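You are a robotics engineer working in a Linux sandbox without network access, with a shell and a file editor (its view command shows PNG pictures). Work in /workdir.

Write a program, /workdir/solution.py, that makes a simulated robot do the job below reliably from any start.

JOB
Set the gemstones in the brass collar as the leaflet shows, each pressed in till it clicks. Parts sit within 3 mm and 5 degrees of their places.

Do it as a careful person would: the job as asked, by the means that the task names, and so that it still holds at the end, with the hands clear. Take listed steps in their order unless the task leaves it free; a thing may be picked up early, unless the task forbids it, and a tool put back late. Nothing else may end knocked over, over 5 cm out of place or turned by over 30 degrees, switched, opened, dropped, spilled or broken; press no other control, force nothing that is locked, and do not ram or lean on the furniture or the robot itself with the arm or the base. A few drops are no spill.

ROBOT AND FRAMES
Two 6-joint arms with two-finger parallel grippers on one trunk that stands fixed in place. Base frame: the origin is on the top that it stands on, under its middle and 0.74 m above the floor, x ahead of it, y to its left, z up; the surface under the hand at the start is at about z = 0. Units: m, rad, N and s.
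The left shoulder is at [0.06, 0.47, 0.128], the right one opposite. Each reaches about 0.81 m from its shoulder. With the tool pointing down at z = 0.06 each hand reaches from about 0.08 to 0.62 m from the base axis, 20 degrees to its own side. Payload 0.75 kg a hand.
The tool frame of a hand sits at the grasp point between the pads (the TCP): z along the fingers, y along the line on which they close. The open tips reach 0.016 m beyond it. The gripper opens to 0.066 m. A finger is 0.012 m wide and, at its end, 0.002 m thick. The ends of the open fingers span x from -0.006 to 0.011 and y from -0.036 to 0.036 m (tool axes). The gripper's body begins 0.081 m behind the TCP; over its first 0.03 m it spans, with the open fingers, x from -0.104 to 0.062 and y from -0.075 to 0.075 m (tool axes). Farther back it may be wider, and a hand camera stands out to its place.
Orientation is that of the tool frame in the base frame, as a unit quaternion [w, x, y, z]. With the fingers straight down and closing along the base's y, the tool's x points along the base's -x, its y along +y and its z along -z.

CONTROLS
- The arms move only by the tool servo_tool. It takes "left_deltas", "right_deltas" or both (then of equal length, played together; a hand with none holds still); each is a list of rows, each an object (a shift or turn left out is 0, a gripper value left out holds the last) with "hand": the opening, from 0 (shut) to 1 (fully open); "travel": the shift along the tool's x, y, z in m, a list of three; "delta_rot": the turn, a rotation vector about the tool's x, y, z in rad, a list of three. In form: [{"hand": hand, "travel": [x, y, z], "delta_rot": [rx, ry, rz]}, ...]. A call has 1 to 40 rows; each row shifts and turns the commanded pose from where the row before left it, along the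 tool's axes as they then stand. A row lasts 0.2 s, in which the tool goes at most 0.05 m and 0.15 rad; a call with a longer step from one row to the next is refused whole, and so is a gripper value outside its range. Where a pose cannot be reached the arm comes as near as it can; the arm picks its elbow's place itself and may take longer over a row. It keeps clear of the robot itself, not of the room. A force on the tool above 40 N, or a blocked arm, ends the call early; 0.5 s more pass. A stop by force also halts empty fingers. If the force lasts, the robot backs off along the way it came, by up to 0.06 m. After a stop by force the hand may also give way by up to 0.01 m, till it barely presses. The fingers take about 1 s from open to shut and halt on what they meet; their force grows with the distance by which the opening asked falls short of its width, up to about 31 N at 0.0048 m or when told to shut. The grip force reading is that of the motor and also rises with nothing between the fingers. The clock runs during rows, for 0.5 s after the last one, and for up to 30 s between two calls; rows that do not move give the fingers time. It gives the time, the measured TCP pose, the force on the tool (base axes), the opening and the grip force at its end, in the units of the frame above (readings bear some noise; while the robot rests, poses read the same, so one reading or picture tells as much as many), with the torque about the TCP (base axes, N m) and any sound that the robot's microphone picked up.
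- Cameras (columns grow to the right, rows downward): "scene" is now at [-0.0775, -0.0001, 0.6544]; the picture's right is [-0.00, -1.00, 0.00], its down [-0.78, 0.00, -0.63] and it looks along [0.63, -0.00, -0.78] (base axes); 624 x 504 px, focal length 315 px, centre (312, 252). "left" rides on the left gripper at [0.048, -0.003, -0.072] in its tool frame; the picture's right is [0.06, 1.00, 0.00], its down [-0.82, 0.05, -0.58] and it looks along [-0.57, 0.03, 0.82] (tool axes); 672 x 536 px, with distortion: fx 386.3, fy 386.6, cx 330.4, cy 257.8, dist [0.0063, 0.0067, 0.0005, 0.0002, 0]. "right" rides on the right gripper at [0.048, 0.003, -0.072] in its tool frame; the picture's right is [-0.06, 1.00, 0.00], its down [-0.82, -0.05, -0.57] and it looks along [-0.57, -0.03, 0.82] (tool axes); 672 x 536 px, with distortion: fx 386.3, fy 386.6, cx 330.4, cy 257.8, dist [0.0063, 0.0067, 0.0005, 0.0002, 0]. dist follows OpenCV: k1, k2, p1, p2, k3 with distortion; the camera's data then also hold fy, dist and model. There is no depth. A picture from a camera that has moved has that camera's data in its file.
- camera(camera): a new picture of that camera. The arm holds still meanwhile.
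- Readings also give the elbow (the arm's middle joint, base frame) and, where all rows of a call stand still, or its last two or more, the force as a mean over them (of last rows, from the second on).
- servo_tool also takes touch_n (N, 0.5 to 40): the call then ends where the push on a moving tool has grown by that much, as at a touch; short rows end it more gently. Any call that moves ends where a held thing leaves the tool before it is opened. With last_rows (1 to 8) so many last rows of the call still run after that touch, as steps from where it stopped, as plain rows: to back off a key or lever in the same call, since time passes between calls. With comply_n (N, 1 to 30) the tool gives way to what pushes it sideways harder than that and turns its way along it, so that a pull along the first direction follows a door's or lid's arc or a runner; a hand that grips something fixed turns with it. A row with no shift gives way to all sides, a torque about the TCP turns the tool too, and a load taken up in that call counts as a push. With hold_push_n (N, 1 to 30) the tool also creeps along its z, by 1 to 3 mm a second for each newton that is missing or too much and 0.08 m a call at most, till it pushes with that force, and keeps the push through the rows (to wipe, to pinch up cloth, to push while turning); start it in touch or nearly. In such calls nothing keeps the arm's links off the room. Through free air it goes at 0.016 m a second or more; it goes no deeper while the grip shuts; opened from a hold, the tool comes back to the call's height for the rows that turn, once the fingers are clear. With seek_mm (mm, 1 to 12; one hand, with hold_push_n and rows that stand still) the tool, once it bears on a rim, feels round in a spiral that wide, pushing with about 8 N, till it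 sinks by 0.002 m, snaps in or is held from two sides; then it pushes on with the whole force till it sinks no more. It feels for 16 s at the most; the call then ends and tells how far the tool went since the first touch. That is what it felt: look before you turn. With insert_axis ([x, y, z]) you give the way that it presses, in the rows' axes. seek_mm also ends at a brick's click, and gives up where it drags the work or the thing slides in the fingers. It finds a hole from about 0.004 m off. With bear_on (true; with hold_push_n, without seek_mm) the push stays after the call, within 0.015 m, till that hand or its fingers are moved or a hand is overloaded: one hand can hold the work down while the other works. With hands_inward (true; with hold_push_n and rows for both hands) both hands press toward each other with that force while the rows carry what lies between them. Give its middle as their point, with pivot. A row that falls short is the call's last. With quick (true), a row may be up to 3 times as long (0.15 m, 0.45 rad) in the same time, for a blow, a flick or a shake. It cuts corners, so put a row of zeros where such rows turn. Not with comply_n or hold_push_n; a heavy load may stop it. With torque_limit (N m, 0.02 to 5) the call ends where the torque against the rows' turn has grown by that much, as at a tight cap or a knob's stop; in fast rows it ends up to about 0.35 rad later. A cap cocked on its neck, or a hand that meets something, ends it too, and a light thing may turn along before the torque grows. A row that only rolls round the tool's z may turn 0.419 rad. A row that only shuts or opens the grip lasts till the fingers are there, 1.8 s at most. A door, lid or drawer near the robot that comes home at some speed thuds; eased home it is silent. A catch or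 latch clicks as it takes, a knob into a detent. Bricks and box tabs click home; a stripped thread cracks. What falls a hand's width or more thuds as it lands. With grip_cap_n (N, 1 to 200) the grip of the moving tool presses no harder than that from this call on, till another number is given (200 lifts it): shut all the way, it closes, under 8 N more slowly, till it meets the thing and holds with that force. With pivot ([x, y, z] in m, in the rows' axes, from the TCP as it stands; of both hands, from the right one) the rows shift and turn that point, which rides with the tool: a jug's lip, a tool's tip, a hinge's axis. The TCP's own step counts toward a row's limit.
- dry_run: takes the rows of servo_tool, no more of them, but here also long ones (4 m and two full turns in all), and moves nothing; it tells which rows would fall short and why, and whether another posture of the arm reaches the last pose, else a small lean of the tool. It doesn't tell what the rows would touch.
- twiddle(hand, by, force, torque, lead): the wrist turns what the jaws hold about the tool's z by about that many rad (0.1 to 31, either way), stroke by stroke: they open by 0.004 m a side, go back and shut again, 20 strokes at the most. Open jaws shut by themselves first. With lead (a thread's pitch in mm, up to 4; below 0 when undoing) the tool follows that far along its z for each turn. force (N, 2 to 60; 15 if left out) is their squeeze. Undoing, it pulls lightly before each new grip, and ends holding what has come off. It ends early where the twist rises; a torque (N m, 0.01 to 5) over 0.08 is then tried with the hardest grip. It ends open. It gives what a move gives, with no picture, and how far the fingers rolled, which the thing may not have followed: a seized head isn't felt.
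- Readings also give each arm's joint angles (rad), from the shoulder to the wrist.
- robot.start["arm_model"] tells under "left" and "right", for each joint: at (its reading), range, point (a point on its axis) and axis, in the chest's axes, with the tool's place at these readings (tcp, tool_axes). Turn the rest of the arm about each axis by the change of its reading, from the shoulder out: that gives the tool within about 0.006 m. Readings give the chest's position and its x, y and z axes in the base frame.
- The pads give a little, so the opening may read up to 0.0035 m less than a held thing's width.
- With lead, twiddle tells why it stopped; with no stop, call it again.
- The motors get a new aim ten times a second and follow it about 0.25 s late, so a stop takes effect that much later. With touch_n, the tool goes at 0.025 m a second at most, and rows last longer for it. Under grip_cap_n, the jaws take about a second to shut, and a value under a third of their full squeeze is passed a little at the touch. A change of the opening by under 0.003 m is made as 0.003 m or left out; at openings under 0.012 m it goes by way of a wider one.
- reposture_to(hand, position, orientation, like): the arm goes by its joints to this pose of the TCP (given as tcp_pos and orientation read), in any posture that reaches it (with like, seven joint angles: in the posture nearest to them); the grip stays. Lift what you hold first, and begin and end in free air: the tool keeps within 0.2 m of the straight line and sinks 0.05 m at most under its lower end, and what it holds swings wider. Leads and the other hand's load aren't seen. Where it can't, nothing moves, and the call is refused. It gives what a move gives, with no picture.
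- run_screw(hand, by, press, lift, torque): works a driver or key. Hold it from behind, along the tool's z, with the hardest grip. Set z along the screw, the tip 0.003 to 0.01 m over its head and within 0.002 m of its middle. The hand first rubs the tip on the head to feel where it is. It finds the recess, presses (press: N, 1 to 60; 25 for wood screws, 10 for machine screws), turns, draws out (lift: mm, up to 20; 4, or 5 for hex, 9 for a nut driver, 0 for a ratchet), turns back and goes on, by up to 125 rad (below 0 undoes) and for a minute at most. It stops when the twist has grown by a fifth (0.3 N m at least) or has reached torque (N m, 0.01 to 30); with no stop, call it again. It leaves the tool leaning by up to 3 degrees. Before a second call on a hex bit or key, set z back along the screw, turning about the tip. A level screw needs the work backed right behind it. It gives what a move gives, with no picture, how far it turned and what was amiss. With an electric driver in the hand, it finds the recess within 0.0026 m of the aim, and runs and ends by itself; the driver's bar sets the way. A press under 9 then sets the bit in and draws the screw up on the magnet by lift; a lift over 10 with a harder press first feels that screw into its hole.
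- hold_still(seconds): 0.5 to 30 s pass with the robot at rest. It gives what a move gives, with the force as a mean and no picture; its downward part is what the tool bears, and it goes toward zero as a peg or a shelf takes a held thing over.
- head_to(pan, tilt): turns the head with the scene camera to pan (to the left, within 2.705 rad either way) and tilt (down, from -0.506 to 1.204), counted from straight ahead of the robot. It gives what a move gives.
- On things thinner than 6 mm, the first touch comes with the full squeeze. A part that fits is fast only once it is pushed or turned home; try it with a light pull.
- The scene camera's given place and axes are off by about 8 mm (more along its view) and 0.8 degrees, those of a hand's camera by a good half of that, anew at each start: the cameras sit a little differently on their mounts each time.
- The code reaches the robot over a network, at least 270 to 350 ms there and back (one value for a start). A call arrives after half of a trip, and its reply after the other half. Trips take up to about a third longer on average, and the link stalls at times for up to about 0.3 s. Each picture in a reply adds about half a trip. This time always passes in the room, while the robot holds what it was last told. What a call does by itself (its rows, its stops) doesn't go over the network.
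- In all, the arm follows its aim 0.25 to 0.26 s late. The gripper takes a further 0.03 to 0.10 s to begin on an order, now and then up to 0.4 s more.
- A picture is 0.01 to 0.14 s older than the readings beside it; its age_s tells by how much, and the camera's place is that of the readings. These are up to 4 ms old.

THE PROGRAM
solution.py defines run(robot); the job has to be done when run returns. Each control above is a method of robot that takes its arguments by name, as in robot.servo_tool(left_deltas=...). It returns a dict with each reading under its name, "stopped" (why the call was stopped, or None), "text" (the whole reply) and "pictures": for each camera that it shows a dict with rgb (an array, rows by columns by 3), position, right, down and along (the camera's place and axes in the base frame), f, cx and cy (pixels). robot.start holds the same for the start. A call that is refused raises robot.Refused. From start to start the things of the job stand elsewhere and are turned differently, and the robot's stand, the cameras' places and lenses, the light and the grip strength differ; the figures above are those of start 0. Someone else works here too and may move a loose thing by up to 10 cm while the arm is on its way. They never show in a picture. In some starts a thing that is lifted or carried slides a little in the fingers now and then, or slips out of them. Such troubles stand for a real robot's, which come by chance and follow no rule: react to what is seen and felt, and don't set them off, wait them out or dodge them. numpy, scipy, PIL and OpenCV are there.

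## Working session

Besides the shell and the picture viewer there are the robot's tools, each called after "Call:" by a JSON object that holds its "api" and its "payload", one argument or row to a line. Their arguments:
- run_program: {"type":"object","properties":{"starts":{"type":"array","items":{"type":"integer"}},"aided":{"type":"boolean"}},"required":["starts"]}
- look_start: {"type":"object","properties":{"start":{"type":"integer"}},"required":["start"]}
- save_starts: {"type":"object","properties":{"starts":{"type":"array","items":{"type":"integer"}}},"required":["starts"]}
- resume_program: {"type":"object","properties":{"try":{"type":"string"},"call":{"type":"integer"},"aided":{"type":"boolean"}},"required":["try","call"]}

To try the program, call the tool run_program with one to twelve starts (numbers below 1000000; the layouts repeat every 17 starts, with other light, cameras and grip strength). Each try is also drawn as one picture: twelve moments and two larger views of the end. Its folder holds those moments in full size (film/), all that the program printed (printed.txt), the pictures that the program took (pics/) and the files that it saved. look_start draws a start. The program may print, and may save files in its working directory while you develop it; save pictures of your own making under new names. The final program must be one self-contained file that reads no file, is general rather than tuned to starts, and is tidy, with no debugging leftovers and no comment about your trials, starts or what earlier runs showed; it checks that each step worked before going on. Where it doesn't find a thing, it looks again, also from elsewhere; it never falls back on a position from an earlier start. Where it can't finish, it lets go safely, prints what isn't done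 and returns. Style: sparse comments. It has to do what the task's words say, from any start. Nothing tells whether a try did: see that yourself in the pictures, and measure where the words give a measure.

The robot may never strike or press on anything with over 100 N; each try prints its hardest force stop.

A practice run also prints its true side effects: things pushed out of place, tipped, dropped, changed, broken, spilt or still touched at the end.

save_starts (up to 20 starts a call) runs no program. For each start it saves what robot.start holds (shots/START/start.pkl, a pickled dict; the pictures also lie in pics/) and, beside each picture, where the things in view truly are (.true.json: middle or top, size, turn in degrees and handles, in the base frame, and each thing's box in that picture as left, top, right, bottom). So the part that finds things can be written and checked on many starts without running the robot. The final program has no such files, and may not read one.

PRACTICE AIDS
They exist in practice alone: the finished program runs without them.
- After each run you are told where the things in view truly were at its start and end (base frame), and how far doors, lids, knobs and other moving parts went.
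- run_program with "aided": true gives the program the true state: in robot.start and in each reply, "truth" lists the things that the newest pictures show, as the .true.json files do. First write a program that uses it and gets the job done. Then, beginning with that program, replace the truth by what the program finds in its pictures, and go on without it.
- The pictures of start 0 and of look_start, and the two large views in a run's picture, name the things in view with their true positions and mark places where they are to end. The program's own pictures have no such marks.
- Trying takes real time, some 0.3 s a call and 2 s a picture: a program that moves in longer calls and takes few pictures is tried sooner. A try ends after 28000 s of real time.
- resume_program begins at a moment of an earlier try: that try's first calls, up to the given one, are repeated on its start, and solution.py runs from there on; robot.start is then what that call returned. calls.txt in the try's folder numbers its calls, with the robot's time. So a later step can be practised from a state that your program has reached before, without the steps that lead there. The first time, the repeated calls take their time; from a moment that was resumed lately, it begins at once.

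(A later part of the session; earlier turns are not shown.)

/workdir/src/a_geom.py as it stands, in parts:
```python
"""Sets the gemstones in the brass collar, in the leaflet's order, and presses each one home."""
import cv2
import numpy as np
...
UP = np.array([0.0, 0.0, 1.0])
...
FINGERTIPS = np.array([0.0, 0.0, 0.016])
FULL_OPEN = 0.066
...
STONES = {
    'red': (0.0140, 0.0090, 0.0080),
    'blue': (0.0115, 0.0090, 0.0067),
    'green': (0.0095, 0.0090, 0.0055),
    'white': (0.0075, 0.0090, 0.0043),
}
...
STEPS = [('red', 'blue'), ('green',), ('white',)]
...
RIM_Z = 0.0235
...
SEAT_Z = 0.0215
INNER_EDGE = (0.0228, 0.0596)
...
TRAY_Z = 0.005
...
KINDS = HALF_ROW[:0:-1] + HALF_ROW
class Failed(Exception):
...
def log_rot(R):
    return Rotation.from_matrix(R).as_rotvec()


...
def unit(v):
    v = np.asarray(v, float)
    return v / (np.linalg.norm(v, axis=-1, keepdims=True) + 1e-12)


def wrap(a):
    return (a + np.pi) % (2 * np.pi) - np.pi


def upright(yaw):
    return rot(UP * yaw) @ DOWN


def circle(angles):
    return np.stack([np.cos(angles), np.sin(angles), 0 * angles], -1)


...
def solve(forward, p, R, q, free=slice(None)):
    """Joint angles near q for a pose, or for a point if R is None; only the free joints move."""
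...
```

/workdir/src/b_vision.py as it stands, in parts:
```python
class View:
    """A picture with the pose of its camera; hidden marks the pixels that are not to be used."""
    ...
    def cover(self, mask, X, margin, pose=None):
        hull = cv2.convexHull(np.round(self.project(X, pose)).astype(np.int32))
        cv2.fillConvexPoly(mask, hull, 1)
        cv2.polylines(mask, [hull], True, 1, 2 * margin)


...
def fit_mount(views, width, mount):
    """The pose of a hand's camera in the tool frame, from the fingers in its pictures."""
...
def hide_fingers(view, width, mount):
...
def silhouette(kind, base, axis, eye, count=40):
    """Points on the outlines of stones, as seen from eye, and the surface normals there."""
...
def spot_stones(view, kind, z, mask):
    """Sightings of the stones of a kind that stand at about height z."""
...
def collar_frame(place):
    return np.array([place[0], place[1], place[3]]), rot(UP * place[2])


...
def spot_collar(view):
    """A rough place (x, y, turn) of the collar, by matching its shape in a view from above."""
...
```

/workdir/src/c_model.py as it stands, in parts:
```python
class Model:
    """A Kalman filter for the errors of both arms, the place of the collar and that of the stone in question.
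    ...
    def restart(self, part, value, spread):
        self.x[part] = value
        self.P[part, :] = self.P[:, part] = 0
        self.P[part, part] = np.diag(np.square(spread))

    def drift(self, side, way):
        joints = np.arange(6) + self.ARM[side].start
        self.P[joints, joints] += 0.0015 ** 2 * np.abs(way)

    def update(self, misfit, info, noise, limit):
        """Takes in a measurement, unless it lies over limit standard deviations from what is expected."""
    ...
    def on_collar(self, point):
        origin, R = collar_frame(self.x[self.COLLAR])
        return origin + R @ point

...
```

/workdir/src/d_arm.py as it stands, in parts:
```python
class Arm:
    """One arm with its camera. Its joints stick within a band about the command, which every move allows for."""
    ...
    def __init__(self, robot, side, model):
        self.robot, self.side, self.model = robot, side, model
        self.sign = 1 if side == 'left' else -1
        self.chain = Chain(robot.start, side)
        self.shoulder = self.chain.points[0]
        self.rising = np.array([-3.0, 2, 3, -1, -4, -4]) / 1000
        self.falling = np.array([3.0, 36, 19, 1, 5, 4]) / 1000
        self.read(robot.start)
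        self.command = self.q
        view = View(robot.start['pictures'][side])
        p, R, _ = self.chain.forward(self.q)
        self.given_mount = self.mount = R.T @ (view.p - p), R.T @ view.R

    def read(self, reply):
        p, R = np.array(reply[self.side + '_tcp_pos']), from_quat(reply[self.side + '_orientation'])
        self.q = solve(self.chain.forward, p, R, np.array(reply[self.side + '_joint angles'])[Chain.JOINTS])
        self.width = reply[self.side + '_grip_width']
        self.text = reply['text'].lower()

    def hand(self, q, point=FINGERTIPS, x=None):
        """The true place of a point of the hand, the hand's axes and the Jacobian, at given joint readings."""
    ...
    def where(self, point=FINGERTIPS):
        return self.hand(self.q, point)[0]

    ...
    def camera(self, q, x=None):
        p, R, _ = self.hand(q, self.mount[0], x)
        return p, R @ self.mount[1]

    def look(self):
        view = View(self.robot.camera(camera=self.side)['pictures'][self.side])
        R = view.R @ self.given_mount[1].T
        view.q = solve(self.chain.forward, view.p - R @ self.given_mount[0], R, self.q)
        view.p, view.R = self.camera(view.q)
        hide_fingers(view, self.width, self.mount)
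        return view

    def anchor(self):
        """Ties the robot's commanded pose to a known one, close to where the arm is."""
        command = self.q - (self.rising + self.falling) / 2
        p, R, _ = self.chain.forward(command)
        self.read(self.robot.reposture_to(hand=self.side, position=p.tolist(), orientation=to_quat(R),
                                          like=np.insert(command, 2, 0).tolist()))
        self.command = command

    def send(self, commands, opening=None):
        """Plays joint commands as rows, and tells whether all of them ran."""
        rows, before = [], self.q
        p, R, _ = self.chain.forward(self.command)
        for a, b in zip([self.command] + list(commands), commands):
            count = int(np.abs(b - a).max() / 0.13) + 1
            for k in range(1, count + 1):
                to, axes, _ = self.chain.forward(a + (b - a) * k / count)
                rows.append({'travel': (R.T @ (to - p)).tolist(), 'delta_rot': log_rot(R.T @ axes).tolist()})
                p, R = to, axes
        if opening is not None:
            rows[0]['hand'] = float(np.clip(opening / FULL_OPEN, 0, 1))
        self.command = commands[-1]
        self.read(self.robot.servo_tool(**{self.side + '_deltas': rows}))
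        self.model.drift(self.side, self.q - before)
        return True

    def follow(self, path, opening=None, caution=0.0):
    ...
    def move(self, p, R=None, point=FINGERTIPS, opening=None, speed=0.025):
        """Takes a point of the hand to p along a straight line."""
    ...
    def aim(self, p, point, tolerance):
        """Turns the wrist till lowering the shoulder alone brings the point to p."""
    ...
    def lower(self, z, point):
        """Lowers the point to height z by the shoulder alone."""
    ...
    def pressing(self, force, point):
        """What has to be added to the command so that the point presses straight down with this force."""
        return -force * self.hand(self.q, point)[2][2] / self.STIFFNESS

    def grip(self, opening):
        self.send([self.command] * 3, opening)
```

```bash
cd /workdir && python3 - <<'E'
s=open('src/d_arm.py').read()
s=s.replace('''        self.read(self.robot.servo_tool(**{self.side + '_deltas': rows}))
        self.model.drift(self.side, self.q - before)
        return True
''','''        reply = self.robot.servo_tool(**{self.side + '_deltas': rows})
        self.read(reply)
        self.model.drift(self.side, self.q - before)
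        if reply['stopped'] or 'out of reach' in self.text:
            self.command, self.anchored = self.q, False
            return False
        return True
''')
s=s.replace("        self.command = command\n\n    def send","        self.command, self.anchored = command, True\n\n    def send")
s=s.replace("        self.command = self.q\n        view","        self.command, self.anchored = self.q, False\n        view")
open('src/d_arm.py','w').write(s)
E
cat > src/e_job.py <<'E'


CARRY_Z = 0.062
HOLD = 0.0035
BOSS_Z = 0.025
REACH = 0.565


def height(kind):
    return sum(STONES[kind][1:])


def heading(v):
    return np.arctan2(v[1], v[0])


class Job:
    def __init__(self, robot):
        self.model = Model()
        self.left, self.right = self.arms = [Arm(robot, side, self.model) for side in ('left', 'right')]
        self.filled = []
        self.loose = []
        self.busy = None
        self.collar_known = False
        self.mount_views = {arm: [View(robot.start['pictures'][arm.side])] for arm in self.arms}

    def other(self, arm):
        return self.left if arm is self.right else self.right

    def travel(self, arm, p, yaw, opening=None):
        """Goes to a place by way of a height that clears the work."""
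        p, at = np.array(p, float), arm.where()
        if at[2] < CARRY_Z - 0.012:
            arm.move(np.r_[at[:2], CARRY_Z])
        if not arm.anchored:
            arm.anchor()
        if not arm.move(np.r_[p[:2], max(p[2], CARRY_Z)], upright(yaw), opening=opening):
            raise Failed('the arm was stopped on its way')
        if p[2] < CARRY_Z:
            arm.move(p, upright(yaw))

    def park(self, arm):
        self.travel(arm, [0.25, 0.3 * arm.sign, 0.12], -0.7 * arm.sign)

    def take_turn(self, arm):
        if self.busy is not arm:
            self.park(self.other(arm))
            self.busy = arm

    def see_collar(self, arm, view, spread=(0.003, 0.02), reaches=(8, 5, 3, 2)):
        origin, R = collar_frame(self.model.x[Model.COLLAR])
        fit = fit_collar(view, (R.T @ (view.p - origin), R.T @ view.R), self.filled, spread, reaches, view.hidden)
        if fit is None or fit[2] < 40 or fit[3] < 0.65:
            return False
        (p, axes), info = fit[:2]

        def misfit(x):
            origin, R = collar_frame(x[Model.COLLAR])
            eye, turned = arm.camera(view.q, x)
            return np.r_[R.T @ (eye - origin) - p, log_rot(R.T @ turned @ axes.T)]

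        lever = np.cross(np.eye(3), axes @ arm.mount[1].T @ (arm.mount[0] - FINGERTIPS))
        shift = np.block([[np.eye(3), lever.T], [np.zeros((3, 3)), np.eye(3)]])
        noise = shift @ np.diag([0.0003] * 3 + [0.003] * 3) ** 2 @ shift.T
        done = self.model.update(misfit, info, noise, 8)
        view.p, view.R = arm.camera(view.q)
        return done

    def see_stone(self, arm, view, stone):
        seen = view.R.T @ (stone.base - view.p)

        def misfit(x):
            eye, axes = arm.camera(view.q, x)
            return axes.T @ (x[Model.STONE] - eye) - seen

        noise = np.eye(3) * (0.0002 + 0.001 * seen[2]) ** 2 + np.outer(seen, seen) * 0.012 ** 2
        done = self.model.update(misfit, view.R.T @ stone.info @ view.R, noise, 6)
        view.p, view.R = arm.camera(view.q)
        return done

    def learn_arm(self, arm):
        """Finds the collar and, from several views of it, the errors of the arm."""
        self.take_turn(arm)
        s = arm.sign
        for x, y in ((0.26, 0.1), (0.2, 0.06), (0.32, 0.06), (0.26, 0.17), (0.26, 0.0)):
            self.travel(arm, [x, y * s, 0.17], -s * np.pi / 2, FULL_OPEN)
            view = arm.look()
            self.mount_views[arm].append(view)
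            mount = fit_mount(self.mount_views[arm], arm.width, arm.given_mount)
            if mount is None:
                continue
            arm.mount = mount
            view.p, view.R = arm.camera(view.q)
            view.hidden[:] = 0
            hide_fingers(view, arm.width, mount)
            score, place = spot_collar(view)
            if score < 0.45:
                continue
            origin, R = collar_frame(place)
            if not self.collar_known:
                self.model.restart(Model.COLLAR, place, [0.1, 0.1, 0.5, 0.004])
            known, turned = collar_frame(self.model.x[Model.COLLAR])
            view.p, view.R = known + turned @ R.T @ (view.p - origin), turned @ R.T @ view.R
            if self.see_collar(arm, view, (0.01, 0.05), (16, 10, 6, 4, 2.5, 2)):
                self.collar_known = True
                break
        else:
            raise Failed('the collar was not found')
        for ahead, aside, z, yaw in ((0.01, 0.07, 0.1, -1.57), (-0.03, 0.05, 0.1, -0.7), (-0.05, 0.03, 0.08, 0.3),
                                     (0.05, 0.05, 0.09, -2.5)):
            self.travel(arm, np.r_[self.model.x[Model.COLLAR][:2] + [ahead, s * aside], z], s * yaw)
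            self.see_collar(arm, arm.look(), (0.006, 0.04), (20, 12, 7, 4, 2.5, 2))

    def survey(self, arm):
        for x, y in ((0.21, 0.33), (0.21, 0.24)):
            self.travel(arm, [x, y * arm.sign, 0.17], -arm.sign * np.pi / 2, FULL_OPEN)
            view = arm.look()
            for kind in STONES:
                for stone in spot_stones(view, kind, TRAY_Z, view.hidden):
                    ray = stone.base - view.p
                    place = view.p + ray * (TRAY_Z - view.p[2]) / ray[2]
                    if stone.score < 0.8 or np.linalg.norm(place - stone.base) > 0.06 * np.linalg.norm(ray):
                        continue
                    if place[0] < 0.42 and all(np.linalg.norm(place - p) > 0.012 for _, p in self.loose):
                        self.loose.append((kind, place))

    def pick(self, arm, kind, place):
        """Takes a stone; returns where the middle of its foot is in the hand, or None."""
        self.take_turn(arm)
        model, radius = self.model, STONES[kind][0]
        yaw = heading(place - arm.shoulder)
        model.restart(Model.STONE, place, [0.01, 0.01, 0.0003 if place[2] < 0.01 else 0.003])
        self.travel(arm, np.r_[place[:2], max(CARRY_Z, place[2] + 0.045)], yaw, 2 * radius + 0.016)
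        for reach, rise in ((0.012, height(kind) + 0.007), (0.003, HOLD + 0.002)):
            view = arm.look()
            if place[2] > 0.01:
                self.see_collar(arm, view)
            stone = search_stone(view, kind, model.x[Model.STONE], UP, view.hidden, np.eye(3)[:2], reach,
                                 np.eye(3) * 0.003 ** 2)
            if not (stone.sure and self.see_stone(arm, view, stone)) and reach > 0.01:
                return None
            arm.move(model.x[Model.STONE] + UP * rise, upright(yaw), speed=0.008)
        goal = model.x[Model.STONE] + UP * HOLD
        arm.aim(goal, FINGERTIPS, 0.0008)
        arm.lower(goal[2], FINGERTIPS)
        arm.grip(0)
        if abs(arm.width - 2 * radius) > 0.004:
            arm.grip(2 * radius + 0.016)
            return None
        p, R, _ = arm.hand(arm.q, np.zeros(3))
        return R.T @ (model.x[Model.STONE] - p) * [1, 0, 1]

    def see_held(self, arm, view, kind, foot):
        """Where the held stone's foot is in the hand now; hides the stone in the view."""
        close = copy.copy(view)
        close.p, close.R = arm.mount
        stone = search_stone(close, kind, foot, -UP, 0 * view.hidden, np.eye(3)[::2], 0.004, np.eye(3) * 0.002 ** 2)
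        if stone.sure:
            ray = stone.base - close.p
            noise = np.eye(3) * 0.0001 ** 2 + np.outer(ray, ray) * 0.01 ** 2
            spread = np.eye(3) * (0.0005 ** 2 + np.sum(np.cross(stone.base - foot, unit(ray)) ** 2))
            foot = foot + spread @ np.linalg.solve(spread + noise, stone.base - foot)
        close.cover(view.hidden, silhouette(kind, foot, -UP, close.p)[0], 6)
        return foot

    def bring(self, arm, kind, foot, target, yaw):
        """Brings the held stone to just above target(), looking twice on the way."""
        for rise in (CARRY_Z - HOLD - target()[2], 0.007):
            p = target() + UP * rise
            if rise > 0.01:
                self.travel(arm, p + upright(yaw) @ (FINGERTIPS - foot), yaw)
            else:
                arm.move(p, upright(yaw), foot, speed=0.01)
            view = arm.look()
            foot = self.see_held(arm, view, kind, foot)
            self.see_collar(arm, view)
        return foot

    def socket_yaw(self, arm, k):
        """Fingers across the row, with the camera facing along the collar where the wrist allows it."""
        seat = self.model.seat(k)
        along = heading(seat - self.model.on_collar([INNER_EDGE[0], 0, 0])) + np.pi / 2
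        natural = heading(seat - arm.shoulder)
        toward = self.model.on_collar([-0.03, 0, 0]) - seat
        return min((along, along + np.pi), key=lambda yaw: 10 * (abs(wrap(yaw - natural)) > 2.7)
                   + 0.1 * abs(wrap(yaw - natural)) - 10 * circle(np.array(yaw)) @ toward)

    def set_stone(self, arm, k, foot):
        kind = KINDS[k]
        yaw = self.socket_yaw(arm, k)
        foot = self.bring(arm, kind, foot, lambda: self.model.seat(k), yaw)
        rim = self.model.seat(k) + UP * (RIM_Z - SEAT_Z)
        arm.aim(rim, foot, 0.0004)
        arm.lower(rim[2] + 0.002, foot)
        arm.aim(rim, foot, 0.0003)
        arm.lower(rim[2] - 0.002, foot)
        rest, clicked = arm.command, False
        for force in range(4, 37, 4):
            if not arm.send([rest + arm.pressing(force, foot)] * 2):
                break
            if 'click' in arm.text:
                clicked = True
                break
        arm.send([(rest + arm.command) / 2, rest, rest])
        arm.grip(2 * STONES[kind][0] + 0.008)
        at = arm.where()
        arm.move(np.r_[at[:2], CARRY_Z - 0.01], speed=0.01)
        arm.look()
        self.filled.append(k)
        return clicked

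    def relay(self, arm, kind, foot):
        """Stands the stone on the boss, where both arms reach it."""
        middle = self.model.on_collar([INNER_EDGE[0], 0, BOSS_Z])
        target = lambda: self.model.on_collar([INNER_EDGE[0], 0, BOSS_Z]) + offset
        offset = np.array([-0.01, np.clip(-middle[1], -0.02, 0.02), 0])
        foot = self.bring(arm, kind, foot, target, heading(middle - arm.shoulder))
        arm.lower(target()[2] - 0.003, foot)
        place = arm.where(foot)
        arm.grip(2 * STONES[kind][0] + 0.012)
        return place

    def reach(self, arm, p):
        return np.linalg.norm((p - arm.shoulder)[:2])

    def fill(self, k):
        kind, seat = KINDS[k], self.model.seat(k)
        index = min((i for i, stone in enumerate(self.loose) if stone[0] == kind),
                    key=lambda i: np.linalg.norm(self.loose[i][1] - seat))
        place = self.loose.pop(index)[1]
        arm = min(self.arms, key=lambda arm: self.reach(arm, place))
        foot = self.pick(arm, kind, place)
        if foot is None:
            raise Failed('pick')
        if self.reach(arm, seat) > REACH:
            place = self.relay(arm, kind, foot)
            arm = self.other(arm)
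            foot = self.pick(arm, kind, place)
            if foot is None:
                raise Failed('relay pick')
        return self.set_stone(arm, k, foot)

    def run(self):
        for arm in (self.right, self.left):
            self.learn_arm(arm)
            self.survey(arm)
        for step in STEPS:
            for kind in step:
                for k in [k for k in range(len(KINDS)) if KINDS[k] == kind][::-1]:
                    self.fill(k)


def run(robot):
    Job(robot).run()
E
sed -i 's/^import cv2$/import copy\n\nimport cv2/' src/a_geom.py
cat > src/z_dev.py <<'E'


# ---- development only ----
import pickle, traceback, time
_LOG, _OUT = [], []
_LIMIT = 99
def note(*a):
    f = lambda x: (np.round(x, 2).tolist() if isinstance(x, (np.ndarray, float, np.floating)) else x)
    _OUT.append('%4d ' % len(_LOG) + ' '.join(str(f(x)) for x in a))
_PLAIN = ('t:', 'left_', 'right_', 'chest', 'head', 'taken')
class _Spy:
    def __init__(s, robot):
        s.r = robot; s.start = robot.start; s.Refused = robot.Refused
    def __getattr__(s, name):
        def call(**kw):
            try: r = getattr(s.r, name)(**kw)
            except s.r.Refused as e:
                _LOG.append((name, kw, {'refused': str(e)})); note('REFUSED', name, str(e)); raise
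            c = dict(r); c['pictures'] = {k: {a: b for a, b in p.items() if a != 'rgb'} for k, p in r.get('pictures', {}).items()}
            _LOG.append((name, kw, c))
            extra = [x for x in r['text'].split('\n') if not x.startswith(_PLAIN)]
            if extra or r.get('stopped'): note('   TEXT', r.get('stopped'), extra)
            return r
        return call
def _wrap(cls, name, after, before=None):
    if not hasattr(cls, name): return
    f = getattr(cls, name)
    def g(s, *a, **k):
        b = before(s, *a, **k) if before else None
        r = f(s, *a, **k); after(s, r, b, *a, **k); return r
    setattr(cls, name, g)
_PLAY = []
def _sent(s, r, b, *a, **k):
    rep = _LOG[-1][2]
    _PLAY.append((len(_LOG), s.side, b[0], b[1], s.q, s.command))
    note('     ', s.side[0], 'tip', s.where() * 1000, 'lag', np.round((s.q - s.command) * 1000).astype(int), 'F', rep.get(s.side + '_force'), 'w', s.width * 1000, rep.get(s.side + '_grasp_force'))
_wrap(Arm, 'send', _sent, lambda s, *a, **k: (s.q, s.command))
_wrap(Arm, 'move', lambda s, r, b, p, R=None, point=FINGERTIPS, **k: note('   move err', (s.where(point) - p) * 1000))
_wrap(Arm, 'aim', lambda s, r, b, p, point, tol: note('   aim', r, 'at', (s.where(point) - p) * 1000))
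_wrap(Arm, 'lower', lambda s, r, b, z, point: note('   lower', r, 'dz', (s.where(point)[2] - z) * 1000))
_wrap(Job, 'see_collar', lambda s, r, b, arm, v, *a, **k: note('  see_collar', r, _FIT[0], 'shift', (arm.where() - s.model.seat(6) - b) * 1000, 'collar', s.model.x[Model.COLLAR] * 1000), lambda s, arm, *a, **k: arm.where() - s.model.seat(6))
_wrap(Job, 'see_stone', lambda s, r, b, arm, v, st: note('  see_stone', r, 'shift', (s.model.x[Model.STONE] - arm.where() - b) * 1000, 'at', s.model.x[Model.STONE] * 1000), lambda s, arm, *a: s.model.x[Model.STONE] - arm.where())
_wrap(Job, 'see_held', lambda s, r, b, arm, v, kind, foot, *a: note('  see_held', foot * 1000, '->', r if r is None else r * 1000))
_wrap(Job, 'pick', lambda s, r, b, *a: note('PICKED', r if r is None else r * 1000), lambda s, arm, kind, place, *a: note('PICK', arm.side, kind, place * 1000))
_wrap(Job, 'survey', lambda s, r, b, *a: note('LOOSE', [(k[0], np.round(p[:2] * 1000, 1).tolist()) for k, p, *_ in s.loose]))
_wrap(Job, 'learn_arm', lambda s, r, b, arm: note('LEARNT', arm.side, s.model.x[Model.ARM[arm.side]] * 1000, 'mount', (arm.mount[0] - arm.given_mount[0]) * 1000))
def _set(s, r, b, arm, k, *a):
    note('SET', k, KINDS[k], r, 'seat', s.model.seat(k) * 1000); print('set', k, KINDS[k], r, 'call', len(_LOG))
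    if len(s.filled) >= _LIMIT: raise KeyboardInterrupt
_wrap(Job, 'set_stone', _set, lambda s, arm, k, *a: note('SETTING', arm.side, k, KINDS[k]))
_FIT = [None]; _fc = fit_collar
def fit_collar(*a):
    r = _fc(*a); _FIT[0] = r and (r[2], round(float(r[3]), 2)); return r
_ss = search_stone
def search_stone(view, kind, base, axis, mask, ways, reach, spread):
    r = _ss(view, kind, base, axis, mask, ways, reach, spread)
    if spread[0, 0] < 0.009 ** 2: note('  search', kind, 'score', r.score, 'outline', r.outline, 'off', (r.base - base) * 1000)
    return r
_run = run
def run(robot):
    try: _run(_Spy(robot))
    except KeyboardInterrupt: pass
    except Exception: traceback.print_exc(); note(traceback.format_exc())
    finally:
        open('notes.txt', 'w').write('\n'.join(_OUT) + '\n')
        pickle.dump((robot.start, _LOG, _PLAY), open('log.pkl', 'wb'))
E
cat > build.sh <<'E'
#!/bin/sh
# build.sh [dev [limit]]
cd /workdir
cat src/[a-y]_*.py > solution.py
if [ "$1" = dev ]; then sed "s/^_LIMIT = 99/_LIMIT = ${2:-99}/" src/z_dev.py >> solution.py; fi
python3 -m py_compile solution.py && rm -rf __pycache__
E
chmod +x build.sh; ./build.sh dev 2
```

```text
(no output)
```

Call:
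{"api": "run_program", "payload": {
  "starts": [0]
}}

```text
start 0: the program ran to its end; ended at 168 s after 94 calls; force stops 2, the hardest at 40 N; side effects: none; picture: runs/006_start0/film.png
truly, at the start (base frame, m): red gemstone middle [0.241, 0.261, 0.014], turned -76.0 degrees; white gemstone middle [0.249, -0.304, 0.012], turned -78.0 degrees; white gemstone middle [0.265, -0.377, 0.012], turned -78.0 degrees; blue gemstone middle [0.311, 0.222, 0.013], turned -76.0 degrees; blue gemstone middle [0.172, 0.297, 0.013], turned -76.0 degrees; white gemstone middle [0.305, -0.303, 0.012], turned -78.0 degrees; white gemstone middle [0.321, -0.376, 0.012], turned -78.0 degrees; green gemstone middle [0.284, 0.326, 0.012], turned -76.0 degrees; green gemstone middle [0.198, 0.194, 0.012], turned -76.0 degrees; white gemstone middle [0.361, -0.302, 0.012], turned -78.0 degrees; white gemstone middle [0.377, -0.375, 0.012], turned -78.0 degrees; green gemstone middle [0.255, 0.207, 0.012], turned -76.0 degrees; green gemstone middle [0.227, 0.315, 0.012], turned -76.0 degrees; brass collar middle [0.313, -0.04, 0.024], turned -90.0 degrees; large stone tray middle [0.241, 0.261, 0.006], turned -76.0 degrees; leaflet middle [0.535, 0.206, 0.133], turned -90.0 degrees
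truly, at the end (base frame, m): red gemstone middle [0.253, -0.038, 0.031], turned -108.0 degrees; white gemstone middle [0.249, -0.304, 0.012], turned -78.0 degrees; white gemstone middle [0.265, -0.377, 0.012], turned -78.0 degrees; blue gemstone middle [0.272, 0.012, 0.03], turned -154.0 degrees; blue gemstone middle [0.172, 0.297, 0.013], turned -76.0 degrees; white gemstone middle [0.305, -0.303, 0.012], turned -78.0 degrees; white gemstone middle [0.321, -0.376, 0.012], turned -78.0 degrees; green gemstone middle [0.284, 0.326, 0.012], turned -76.0 degrees; green gemstone middle [0.198, 0.194, 0.012], turned -76.0 degrees; white gemstone middle [0.361, -0.302, 0.012], turned -78.0 degrees; white gemstone middle [0.377, -0.375, 0.012], turned -78.0 degrees; green gemstone middle [0.255, 0.207, 0.012], turned -76.0 degrees; green gemstone middle [0.227, 0.315, 0.012], turned -76.0 degrees; brass collar middle [0.313, -0.039, 0.024], turned -91.0 degrees; small stone tray middle [0.315, -0.347, 0.006], turned -78.0 degrees; large stone tray middle [0.241, 0.261, 0.006], turned -76.0 degrees
set 6 red False call 61
set 8 blue False call 94
```

```bash
cd /workdir && cut -c1-260 runs/006_start0/notes.txt
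```

```text
   2    TEXT None ["left joints allow a turn about the tool's z of: [2.967, -2.967]"]
   2       l tip [251.83, 299.26, 123.99] lag [2, 27, -3, -2, 5, 6] F [8.4, -9.0, 2.7] w 66.0 0.0
   2    move err [1.83, -0.74, 3.99]
   4    TEXT None ["right joints allow a turn about the tool's z of: [3.491, -2.443]"]
   4       r tip [260.34, -99.13, 170.74] lag [-3, 36, 1, 1, 3, 2] F [7.1, 13.2, 3.1] w 66.0 0.0
   4    move err [0.34, 0.87, 0.74]
   5   see_collar True (534, 0.95) shift [-0.54, -8.32, -1.22] collar [317.81, -42.54, -33.93, 0.88]
   6    TEXT None ["right joints allow a turn about the tool's z of: [3.665, -2.269]"]
   6       r tip [327.72, -112.63, 99.61] lag [3, 1, 4, 2, 1, 1] F [1.4, 2.3, 5.2] w 66.0 0.1
   6    move err [-0.08, -0.09, -0.39]
   7   see_collar True (431, 0.79) shift [0.29, 0.11, -0.46] collar [319.24, -40.98, -7.14, 0.17]
   8    TEXT None ["right joints allow a turn about the tool's z of: [2.618, -3.316]"]
   8       r tip [288.48, -91.13, 100.12] lag [-2, 35, 4, -1, 3, -2] F [4.3, 6.3, -1.1] w 66.0 0.0
   8    move err [-0.76, -0.15, 0.12]
   9   see_collar True (429, 0.86) shift [-0.12, 0.83, 0.24] collar [318.78, -41.61, -5.07, 0.48]
  10    TEXT None ["right joints allow a turn about the tool's z of: [1.571, -4.363]"]
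  10       r tip [269.7, -71.51, 78.08] lag [-4, 7, 2, -1, 1, -7] F [-2.6, -6.2, 0.2] w 66.0 0.2
  10    move err [0.91, 0.11, -1.92]
  11   see_collar True (441, 0.9) shift [-0.06, 0.26, 0.12] collar [318.79, -41.98, -3.5, 0.77]
  12    TEXT None ["right joints allow a turn about the tool's z of: [4.538, -1.396]"]
  12       r tip [369.65, -90.69, 91.02] lag [4, 8, 12, -2, -2, 3] F [-9.5, -10.1, -1.8] w 66.0 0.0
  12    move err [0.86, 1.28, 1.02]
  13   see_collar True (493, 0.96) shift [-0.39, -0.18, -0.29] collar [319.98, -40.84, -1.55, 0.72]
  13 LEARNT right [0.1, 6.25, -8.97, 0.84, -31.23, -27.55, 7.2, -14.91, 1.01, 3.36, 0.48, 0.08, -3.61, 2.11, -0.66] mount [-1.54, -0.64, 3.13]
  14    TEXT None ["right joints allow a turn about the tool's z of: [3.84, -2.269]"]
  14       r tip [210.46, -329.39, 175.1] lag [2, 19, -3, 0, -3, -7] F [6.3, 7.4, 3.2] w 66.0 0.0
  14    move err [0.46, 0.61, 5.1]
  16    TEXT None ["right joints allow a turn about the tool's z of: [3.491, -2.443]"]
  16       r tip [209.79, -240.53, 170.94] lag [-2, 0, 17, -1, -1, -2] F [-4.3, -8.2, -3.6] w 66.0 0.0
  16    move err [-0.21, -0.53, 0.94]
  17 LOOSE [('w', [256.1, -304.7]), ('w', [312.1, -303.7]), ('w', [367.9, -302.6])]
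  18    TEXT None ["right joints allow a turn about the tool's z of: [2.967, -2.967]"]
  18       r tip [249.82, -300.61, 119.82] lag [1, 6, -4, -1, 6, -8] F [0.5, 2.1, 6.5] w 66.0 0.0
  18    move err [-0.18, -0.61, -0.18]
  19    TEXT None ["left joints allow a turn about the tool's z of: [2.443, -3.491]"]
  19       l tip [260.22, 99.85, 170.15] lag [-4, 1, 20, 0, -6, 2] F [-7.9, 13.9, -7.1] w 66.0 0.1
  19    move err [0.22, -0.15, 0.15]
  20   see_collar True (558, 0.99) shift [4.49, 3.1, -0.07] collar [314.41, -38.19, 11.35, 0.64]
  21    TEXT None ["left joints allow a turn about the tool's z of: [2.443, -3.491]"]
  21       l tip [325.6, 31.24, 98.95] lag [1, 9, 9, 1, 0, 2] F [-11.3, 19.5, -4.7] w 66.0 0.0
  21    move err [1.19, -0.57, -1.05]
  22   see_collar True (500, 0.93) shift [-0.69, 0.02, 0.11] collar [313.8, -38.35, 14.24, 0.68]
  23    TEXT None ["left joints allow a turn about the tool's z of: [3.316, -2.618]"]
  23       l tip [282.95, 11.45, 91.76] lag [-1, 46, -1, -2, 4, 2] F [10.6, -19.5, 2.1] w 66.0 0.0
  23    move err [-0.84, -0.2, -8.24]
  24   see_collar True (431, 0.95) shift [0.64, 0.45, 0.41] collar [313.81, -38.48, 14.37, 0.65]
  25    TEXT None ["left joints allow a turn about the tool's z of: [4.363, -1.571]"]
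  25       l tip [264.65, -8.76, 80.7] lag [-4, 8, 9, 0, 5, -2] F [-4.0, 12.9, -0.3] w 66.0 0.1
  25    move err [0.84, -0.27, 0.7]
  26   see_collar True (418, 0.85) shift [0.3, 0.14, -0.02] collar [313.79, -38.71, 15.02, 0.77]
  27    TEXT None ["left joints allow a turn about the tool's z of: [1.396, -4.538]"]
  27       l tip [361.87, 12.54, 88.95] lag [3, 3, 21, -1, -6, 4] F [-14.2, 22.7, -5.1] w 66.0 0.1
  27    move err [-1.92, 1.25, -1.05]
  28   see_collar True (498, 0.97) shift [-0.16, 0.24, -0.08] collar [314.25, -39.14, 14.46, 1.04]
  28 LEARNT left [-32.57, 0.07, -2.02, 61.37, 26.14, 34.95, 8.41, -15.07, 0.9, 2.37, 0.34, -0.28, 0.55, 1.23, -0.79] mount [-3.4, -1.5, -1.46]
  29    TEXT None ["left joints allow a turn about the tool's z of: [2.094, -3.84]"]
  29       l tip [207.7, 331.46, 174.48] lag [3, 15, 1, 1, -2, -5] F [6.9, -9.0, 3.8] w 66.0 0.0
  29    move err [-2.3, 1.46, 4.48]
  31    TEXT None ["left joints allow a turn about the tool's z of: [2.443, -3.665]"]
  31       l tip [211.48, 239.52, 173.14] lag [-7, -2, 13, 1, 3, -4] F [-4.7, 10.2, -3.9] w 66.0 0.1
  31    move err [1.48, -0.48, 3.14]
  32 LOOSE [('w', [256.1, -304.7]), ('w', [312.1, -303.7]), ('w', [367.9, -302.6]), ('r', [237.6, 261.3]), ('b', [168.2, 296.2]), ('b', [307.7, 223.5]), ('g', [252.1, 207.4]), ('g', [196.0, 193.3]), ('g', [223.3, 314.1]), ('g', [280.1, 326.5]), ('w', [336.2, 9
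  32 PICK left red [237.59, 261.31, 5.0]
  33    TEXT None ["left joints allow a turn about the tool's z of: [2.967, -2.967]"]
  33       l tip [238.26, 260.19, 64.74] lag [4, -3, -7, 0, 11, 1] F [0.6, -1.7, 6.2] w 44.0 0.1
  33    move err [0.67, -1.12, 2.74]
  34   search red score 0.99 outline 0.92 off [1.63, -1.16, -2.38]
  34   see_stone True shift [1.39, -0.96, -1.24] at [239.45, 259.83, 4.98]
  35    TEXT None ["left joints allow a turn about the tool's z of: [2.967, -2.967]"]
  35       l tip [240.31, 259.69, 28.17] lag [2, 0, -4, 0, 4, 4] F [0.6, -1.8, 6.6] w 44.0 0.1
  35    move err [0.86, -0.14, -0.81]
  36   search red score 0.98 outline 0.94 off [0.69, -0.51, -0.53]
  36   see_stone True shift [0.35, -0.25, 0.05] at [239.68, 259.77, 4.97]
  37    TEXT None ["left joints allow a turn about the tool's z of: [2.967, -2.967]"]
  37       l tip [238.56, 258.98, 10.55] lag [0, -4, -1, -3, 1, 8] F [1.5, -1.8, 6.7] w 44.0 0.1
  37    move err [-1.12, -0.79, 0.08]
  38    TEXT None ["left joints allow a turn about the tool's z of: [2.967, -2.967]"]
  38       l tip [239.11, 259.96, 9.23] lag [1, 0, 0, 1, 3, 7] F [-1.8, 4.2, 2.6] w 44.0 0.0
  39    TEXT None ["left joints allow a turn about the tool's z of: [2.967, -2.967]"]
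  39       l tip [239.72, 259.51, 8.99] lag [2, 1, 1, -2, 2, 5] F [0.0, -0.1, 4.8] w 44.0 0.0
  39    aim True at [0.03, -0.26, 0.51]
  40    TEXT None ["left joints allow a turn about the tool's z of: [2.967, -2.967]"]
  40       l tip [239.63, 259.61, 8.49] lag [2, -3, 2, -2, 0, 5] F [-2.0, 1.1, 3.7] w 44.0 0.1
  40    lower True dz 0.01
  41    TEXT None ["left joints allow a turn about the tool's z of: [2.967, -2.967]"]
  41       l tip [239.62, 259.51, 7.81] lag [2, 0, 1, -1, 0, 4] F [-3.9, 4.3, 5.1] w 26.7 30.7
  41 PICKED [0.16, 0.0, 18.84]
  41 SETTING left 6 red
  42    TEXT None ["left joints allow a turn about the tool's z of: [2.967, -2.967]"]
  42       l tip [239.75, 260.48, 59.52] lag [-1, 33, 14, -3, -4, 0] F [0.0, 0.3, -9.6] w 26.7 31.2
  42    move err [0.13, 0.97, -2.48]
  43    TEXT None ["left joints allow a turn about the tool's z of: [2.618, -3.316]"]
  43       l tip [253.88, -39.74, 56.56] lag [0, 11, 7, -4, 2, 6] F [-8.8, 24.3, -3.4] w 26.7 31.1
  43    move err [-0.57, 0.57, -5.44]
  44    TEXT None ["left joints allow a turn about the tool's z of: [2.618, -3.316]"]
  44       l tip [254.19, -40.32, 56.27] lag [3, 43, -8, -2, 6, 4] F [6.2, -20.2, 2.1] w 26.7 31.2
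  44    move err [-0.27, -0.0, -5.07]
  45   search red score 0.99 outline 0.92 off [-1.12, 0.1, -0.48]
  45   see_held [0.16, 0.0, 18.84] -> [-0.94, 0.1, 18.34]
  45   see_collar True (135, 0.89) shift [-0.12, 0.46, 0.29] collar [314.13, -39.37, 16.37, 1.83]
  46    TEXT None ["left joints allow a turn about the tool's z of: [2.618, -3.316]"]
  46       l tip [253.7, -38.33, 30.7] lag [2, 3, 7, 1, -4, 3] F [1.5, -5.3, 4.6] w 26.7 30.6
  46    move err [-0.33, 1.09, -1.98]
  47   search red score 0.98 outline 0.89 off [0.19, -0.12, -0.53]
  47   see_held [-0.94, 0.1, 18.34] -> [-0.94, -0.0, 18.21]
  47   see_collar True (122, 0.8) shift [-0.03, 0.25, 0.11] collar [313.97, -39.32, 16.6, 1.58]
  48    TEXT None ["left joints allow a turn about the tool's z of: [2.618, -3.316]"]
  48       l tip [253.84, -38.34, 28.56] lag [2, 7, 7, 1, 4, 3] F [-3.8, 11.8, 1.1] w 26.7 31.6
  49    TEXT None ["left joints allow a turn about the tool's z of: [2.618, -3.316]"]
  49       l tip [253.84, -38.44, 28.06] lag [2, 8, 7, -3, 9, 3] F [-5.8, 17.4, 0.6] w 26.7 31.0
  50    TEXT None ["left joints allow a turn about the tool's z of: [2.618, -3.316]"]
  50       l tip [253.45, -39.95, 27.78] lag [2, 10, 5, 1, 10, 2] F [-6.4, 18.3, -0.9] w 26.7 31.0
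  51    TEXT None ["left joints allow a turn about the tool's z of: [2.618, -3.316]"]
  51       l tip [253.97, -39.51, 27.27] lag [1, 10, 6, 2, -3, 0] F [-3.0, 5.9, 0.8] w 26.7 31.1
  51    aim True at [-0.0, -0.15, -0.02]
  51    lower True dz -2.02
  51    aim True at [-0.0, -0.15, -0.02]
  52    TEXT None ["left joints allow a turn about the tool's z of: [2.618, -3.316]"]
  52       l tip [253.66, -39.81, 26.5] lag [2, 5, 3, 3, -1, -1] F [-2.7, 3.8, 4.1] w 26.7 31.1
  53    TEXT None ["left joints allow a turn about the tool's z of: [2.618, -3.316]"]
  53       l tip [253.66, -39.81, 26.5] lag [2, 3, 3, 3, -1, -1] F [-1.2, 1.9, 7.1] w 26.7 30.9
  54    TEXT None ["left joints allow a turn about the tool's z of: [2.618, -3.316]"]
  54       l tip [253.49, -39.59, 26.55] lag [1, 3, -2, 5, 4, -2] F [-8.0, 20.0, 2.1] w 26.7 31.4
  54    lower False dz 1.26
  55    TEXT None ["left joints allow a turn about the tool's z of: [2.618, -3.316]"]
  55       l tip [253.53, -39.52, 26.42] lag [2, -13, -11, 1, 7, 0] F [1.0, -6.6, 18.4] w 26.7 31.4
  56    TEXT None ["left joints allow a turn about the tool's z of: [2.618, -3.316]"]
  56       l tip [253.43, -39.53, 26.42] lag [3, -32, -18, 1, 7, 0] F [-1.0, 0.6, 22.2] w 26.7 31.3
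  57    TEXT stopped in row 2 (left hand): the force on the tool passed its limit at 40 N (the readings are from after the stop); the commanded pose is now the measured one ["left joints allow a turn about the tool's z of: [2.618, -3.316]", 'stops so far: 1, t
  57       l tip [253.63, -39.52, 26.42] lag [0, 0, 0, 0, 0, 0] F [2.1, -8.9, 3.0] w 26.7 31.1
  58    TEXT None ["left joints allow a turn about the tool's z of: [2.618, -3.316]", 'stops so far: 1, the hardest at 40 N']
  58       l tip [253.77, -40.31, 26.5] lag [2, 3, -1, 3, 1, -1] F [6.7, -19.3, 5.7] w 26.7 30.8
  59    TEXT None ["left joints allow a turn about the tool's z of: [2.618, -3.316]", 'stops so far: 1, the hardest at 40 N']
  59       l tip [254.16, -40.21, 26.6] lag [1, 3, -2, 3, 1, -2] F [-1.1, 0.8, -1.6] w 35.7 0.0
  60    TEXT None ["left joints allow a turn about the tool's z of: [2.618, -3.316]", 'stops so far: 1, the hardest at 40 N']
  60       l tip [254.34, -39.29, 55.75] lag [1, 23, 26, 1, -14, -1] F [-1.9, 2.9, -7.4] w 35.7 0.0
  60    move err [0.18, 0.92, 3.75]
  61 SET 6 red False seat [253.98, -40.32, 23.08]
  61 PICK left blue [307.72, 223.53, 5.0]
  62    TEXT None ['stops so far: 1, the hardest at 40 N']
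  63    TEXT None ["left joints allow a turn about the tool's z of: [2.967, -2.967]", 'stops so far: 1, the hardest at 40 N']
  63       l tip [310.19, 223.93, 59.67] lag [-1, 35, -2, 1, 2, -6] F [10.2, -11.0, -1.5] w 38.7 0.0
  63    move err [2.46, 0.4, -2.33]
  64   search blue score 0.98 outline 0.93 off [1.72, -1.32, -0.77]
  64   see_stone True shift [1.59, -1.2, -0.18] at [309.3, 222.34, 4.99]
  65    TEXT None ["left joints allow a turn about the tool's z of: [2.967, -2.967]", 'stops so far: 1, the hardest at 40 N']
  65       l tip [311.04, 222.56, 29.06] lag [-4, 1, -4, -2, 4, -1] F [2.7, -2.8, 5.6] w 38.7 0.1
  65    move err [1.74, 0.23, 1.37]
  66   search blue score 0.97 outline 0.94 off [0.29, -0.21, -0.01]
  66   see_stone True shift [0.16, -0.11, 0.1] at [309.41, 222.28, 4.99]
  67    TEXT None ["left joints allow a turn about the tool's z of: [2.967, -2.967]", 'stops so far: 1, the hardest at 40 N']
  67       l tip [309.35, 222.24, 10.78] lag [-3, 0, -2, -1, 3, -1] F [3.0, -2.0, 5.2] w 38.7 0.0
  67    move err [-0.06, -0.03, 0.29]
  67    aim True at [-0.06, -0.03, 2.29]
  68    TEXT None ["left joints allow a turn about the tool's z of: [2.967, -2.967]", 'stops so far: 1, the hardest at 40 N']
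  68       l tip [308.32, 222.99, 7.94] lag [-5, -2, 4, 3, -4, -5] F [0.8, -1.5, 4.5] w 38.7 0.0
  68    lower True dz -0.55
  69    TEXT None ["left joints allow a turn about the tool's z of: [2.967, -2.967]", 'stops so far: 1, the hardest at 40 N']
  69       l tip [307.62, 223.76, 6.49] lag [-4, 2, 4, 1, -1, -3] F [-4.8, 3.9, 3.6] w 21.7 30.9
  69 PICKED [-2.33, 0.0, 17.48]
  69 SETTING left 8 blue
  70    TEXT None ["left joints allow a turn about the tool's z of: [2.967, -2.967]", 'stops so far: 1, the hardest at 40 N']
  70       l tip [307.22, 222.29, 63.18] lag [-1, 35, 14, 1, -3, 0] F [0.1, 1.7, -8.8] w 21.7 30.7
  70    move err [-0.4, -1.47, 1.18]
  71    TEXT None ["left joints allow a turn about the tool's z of: [1.92, -4.189]", 'stops so far: 1, the hardest at 40 N']
  71       l tip [272.22, 13.5, 59.52] lag [-2, 2, 19, 1, -4, 7] F [-7.5, 18.9, -3.1] w 21.7 30.7
  71    move err [-1.21, 0.85, -2.48]
  72    TEXT None ["left joints allow a turn about the tool's z of: [1.92, -4.189]", 'stops so far: 1, the hardest at 40 N']
  72       l tip [272.2, 12.46, 59.01] lag [3, 38, -5, -3, 8, 2] F [6.4, -15.9, 0.9] w 21.7 31.1
  72    move err [-1.24, -0.19, -0.97]
  73   search blue score 0.99 outline 0.96 off [-0.4, 0.05, -1.27]
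  73   see_held [-2.33, 0.0, 17.48] -> [-2.92, 0.07, 16.59]
  73   see_collar True (119, 0.92) shift [-0.39, -0.91, -0.32] collar [314.46, -39.51, 15.24, 1.8]
  74    TEXT None ["left joints allow a turn about the tool's z of: [1.92, -4.189]", 'stops so far: 1, the hardest at 40 N']
  74       l tip [274.06, 13.5, 27.91] lag [2, 4, 1, -2, 0, 0] F [1.3, -4.3, 5.1] w 21.7 30.8
  74    move err [-0.25, 0.47, -2.99]
  75   search blue score 0.99 outline 0.92 off [0.21, -0.05, -0.11]
  75   see_held [-2.92, 0.07, 16.59] -> [-2.79, 0.03, 16.62]
  75   see_collar True (104, 0.89) shift [-0.01, 0.01, -0.09] collar [314.55, -39.55, 14.98, 1.82]
  76    TEXT None ["left joints allow a turn about the tool's z of: [1.92, -4.189]", 'stops so far: 1, the hardest at 40 N']
  76       l tip [273.89, 14.42, 25.96] lag [2, 6, 4, -2, 5, 0] F [-1.9, 4.2, 2.7] w 21.7 31.4
  77    TEXT None ["left joints allow a turn about the tool's z of: [1.92, -4.189]", 'stops so far: 1, the hardest at 40 N']
  77       l tip [274.56, 13.39, 26.04] lag [1, 7, 2, -3, 10, 0] F [-0.4, -2.3, 8.8] w 21.7 31.1
  78    TEXT None ["left joints allow a turn about the tool's z of: [1.92, -4.189]", 'stops so far: 1, the hardest at 40 N']
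  78       l tip [274.65, 13.34, 25.95] lag [0, 6, 4, -3, 8, 0] F [-1.3, 3.7, 6.3] w 21.7 31.0
  79    TEXT None ["left joints allow a turn about the tool's z of: [1.92, -4.189]", 'stops so far: 1, the hardest at 40 N']
  79       l tip [274.66, 13.24, 25.95] lag [0, 6, 4, -5, 10, 0] F [-1.0, 3.1, 5.9] w 21.7 31.0
  80    TEXT None ["left joints allow a turn about the tool's z of: [1.92, -4.189]", 'stops so far: 1, the hardest at 40 N']
  80       l tip [274.41, 11.37, 26.16] lag [0, 5, 4, -1, 3, -2] F [3.5, -7.4, 9.2] w 21.7 30.8
  81    TEXT None ["left joints allow a turn about the tool's z of: [1.92, -4.189]", 'stops so far: 1, the hardest at 40 N']
  81       l tip [274.15, 12.04, 26.19] lag [-1, 4, 6, 6, -8, -6] F [-1.8, 2.0, 2.8] w 21.7 31.1
  81    aim False at [-0.21, -0.82, 0.28]
  81    lower True dz -1.72
  82    TEXT None ["left joints allow a turn about the tool's z of: [1.92, -4.189]", 'stops so far: 1, the hardest at 40 N']
  82       l tip [274.2, 12.36, 26.14] lag [1, 5, 5, 2, -8, -3] F [-1.0, 4.2, 3.1] w 21.7 30.9
  83    TEXT None ["left joints allow a turn about the tool's z of: [1.92, -4.189]", 'stops so far: 1, the hardest at 40 N']
  83       l tip [274.07, 12.88, 26.05] lag [1, 5, 6, 4, -8, -3] F [2.3, -7.5, 6.8] w 21.7 30.7
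  84    TEXT None ["left joints allow a turn about the tool's z of: [1.92, -4.189]", 'stops so far: 1, the hardest at 40 N']
  84       l tip [274.17, 12.88, 26.05] lag [1, 5, 6, 5, 4, -4] F [-2.7, 7.4, 3.5] w 21.7 31.5
  84    aim True at [-0.19, 0.02, 0.13]
  85    TEXT None ["left joints allow a turn about the tool's z of: [1.92, -4.189]", 'stops so far: 1, the hardest at 40 N']
  85       l tip [274.22, 12.79, 26.02] lag [2, -1, 7, 3, 1, -2] F [-0.4, 2.3, 7.8] w 21.7 31.0
  86    TEXT None ["left joints allow a turn about the tool's z of: [1.92, -4.189]", 'stops so far: 1, the hardest at 40 N']
  86       l tip [274.33, 12.69, 26.02] lag [1, -4, 7, 3, 1, -2] F [2.5, -6.4, 14.5] w 21.7 30.4
  87    TEXT None ["left joints allow a turn about the tool's z of: [1.92, -4.189]", 'stops so far: 1, the hardest at 40 N']
  87       l tip [274.33, 12.69, 26.02] lag [1, -9, 7, 3, 1, -2] F [-5.2, 10.5, 7.8] w 21.7 31.2
  87    lower False dz 2.1
  88    TEXT None ["left joints allow a turn about the tool's z of: [1.92, -4.189]", 'stops so far: 1, the hardest at 40 N']
  88       l tip [274.23, 12.69, 26.02] lag [2, -26, 0, 3, 1, -2] F [-6.1, 13.8, 14.0] w 21.7 30.6
  89    TEXT None ["left joints allow a turn about the tool's z of: [1.92, -4.189]", 'stops so far: 1, the hardest at 40 N']
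  89       l tip [274.2, 12.61, 25.94] lag [2, -41, -10, 3, 4, -3] F [-1.8, 2.5, 26.2] w 21.7 31.3
  90    TEXT stopped in row 2 (left hand): the force on the tool passed its limit at 40 N (the readings are from after the stop); the commanded pose is now the measured one ["left joints allow a turn about the tool's z of: [1.92, -4.189]", 'stops so far: 2, th
  90       l tip [274.33, 12.59, 26.02] lag [0, 0, 0, 0, 0, 0] F [4.2, -7.9, 3.4] w 21.7 31.0
  91    TEXT None ["left joints allow a turn about the tool's z of: [1.92, -4.189]", 'stops so far: 2, the hardest at 40 N']
  91       l tip [274.57, 11.97, 26.12] lag [2, -8, 5, 3, 0, -4] F [-2.5, 3.7, 1.5] w 21.7 31.3
  92    TEXT None ["left joints allow a turn about the tool's z of: [1.92, -4.189]", 'stops so far: 2, the hardest at 40 N']
  92       l tip [274.8, 11.65, 26.1] lag [1, -8, 5, 3, -2, -4] F [-2.7, 6.1, -0.6] w 31.8 0.1
  93    TEXT None ["left joints allow a turn about the tool's z of: [1.92, -4.189]", 'stops so far: 2, the hardest at 40 N']
  93       l tip [276.22, 9.99, 58.29] lag [1, 31, 7, 0, -1, -1] F [-1.0, 1.5, -7.3] w 31.8 0.1
  93    move err [1.42, -1.66, 6.29]
  94 SET 8 blue False seat [272.68, 10.63, 23.32]
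```

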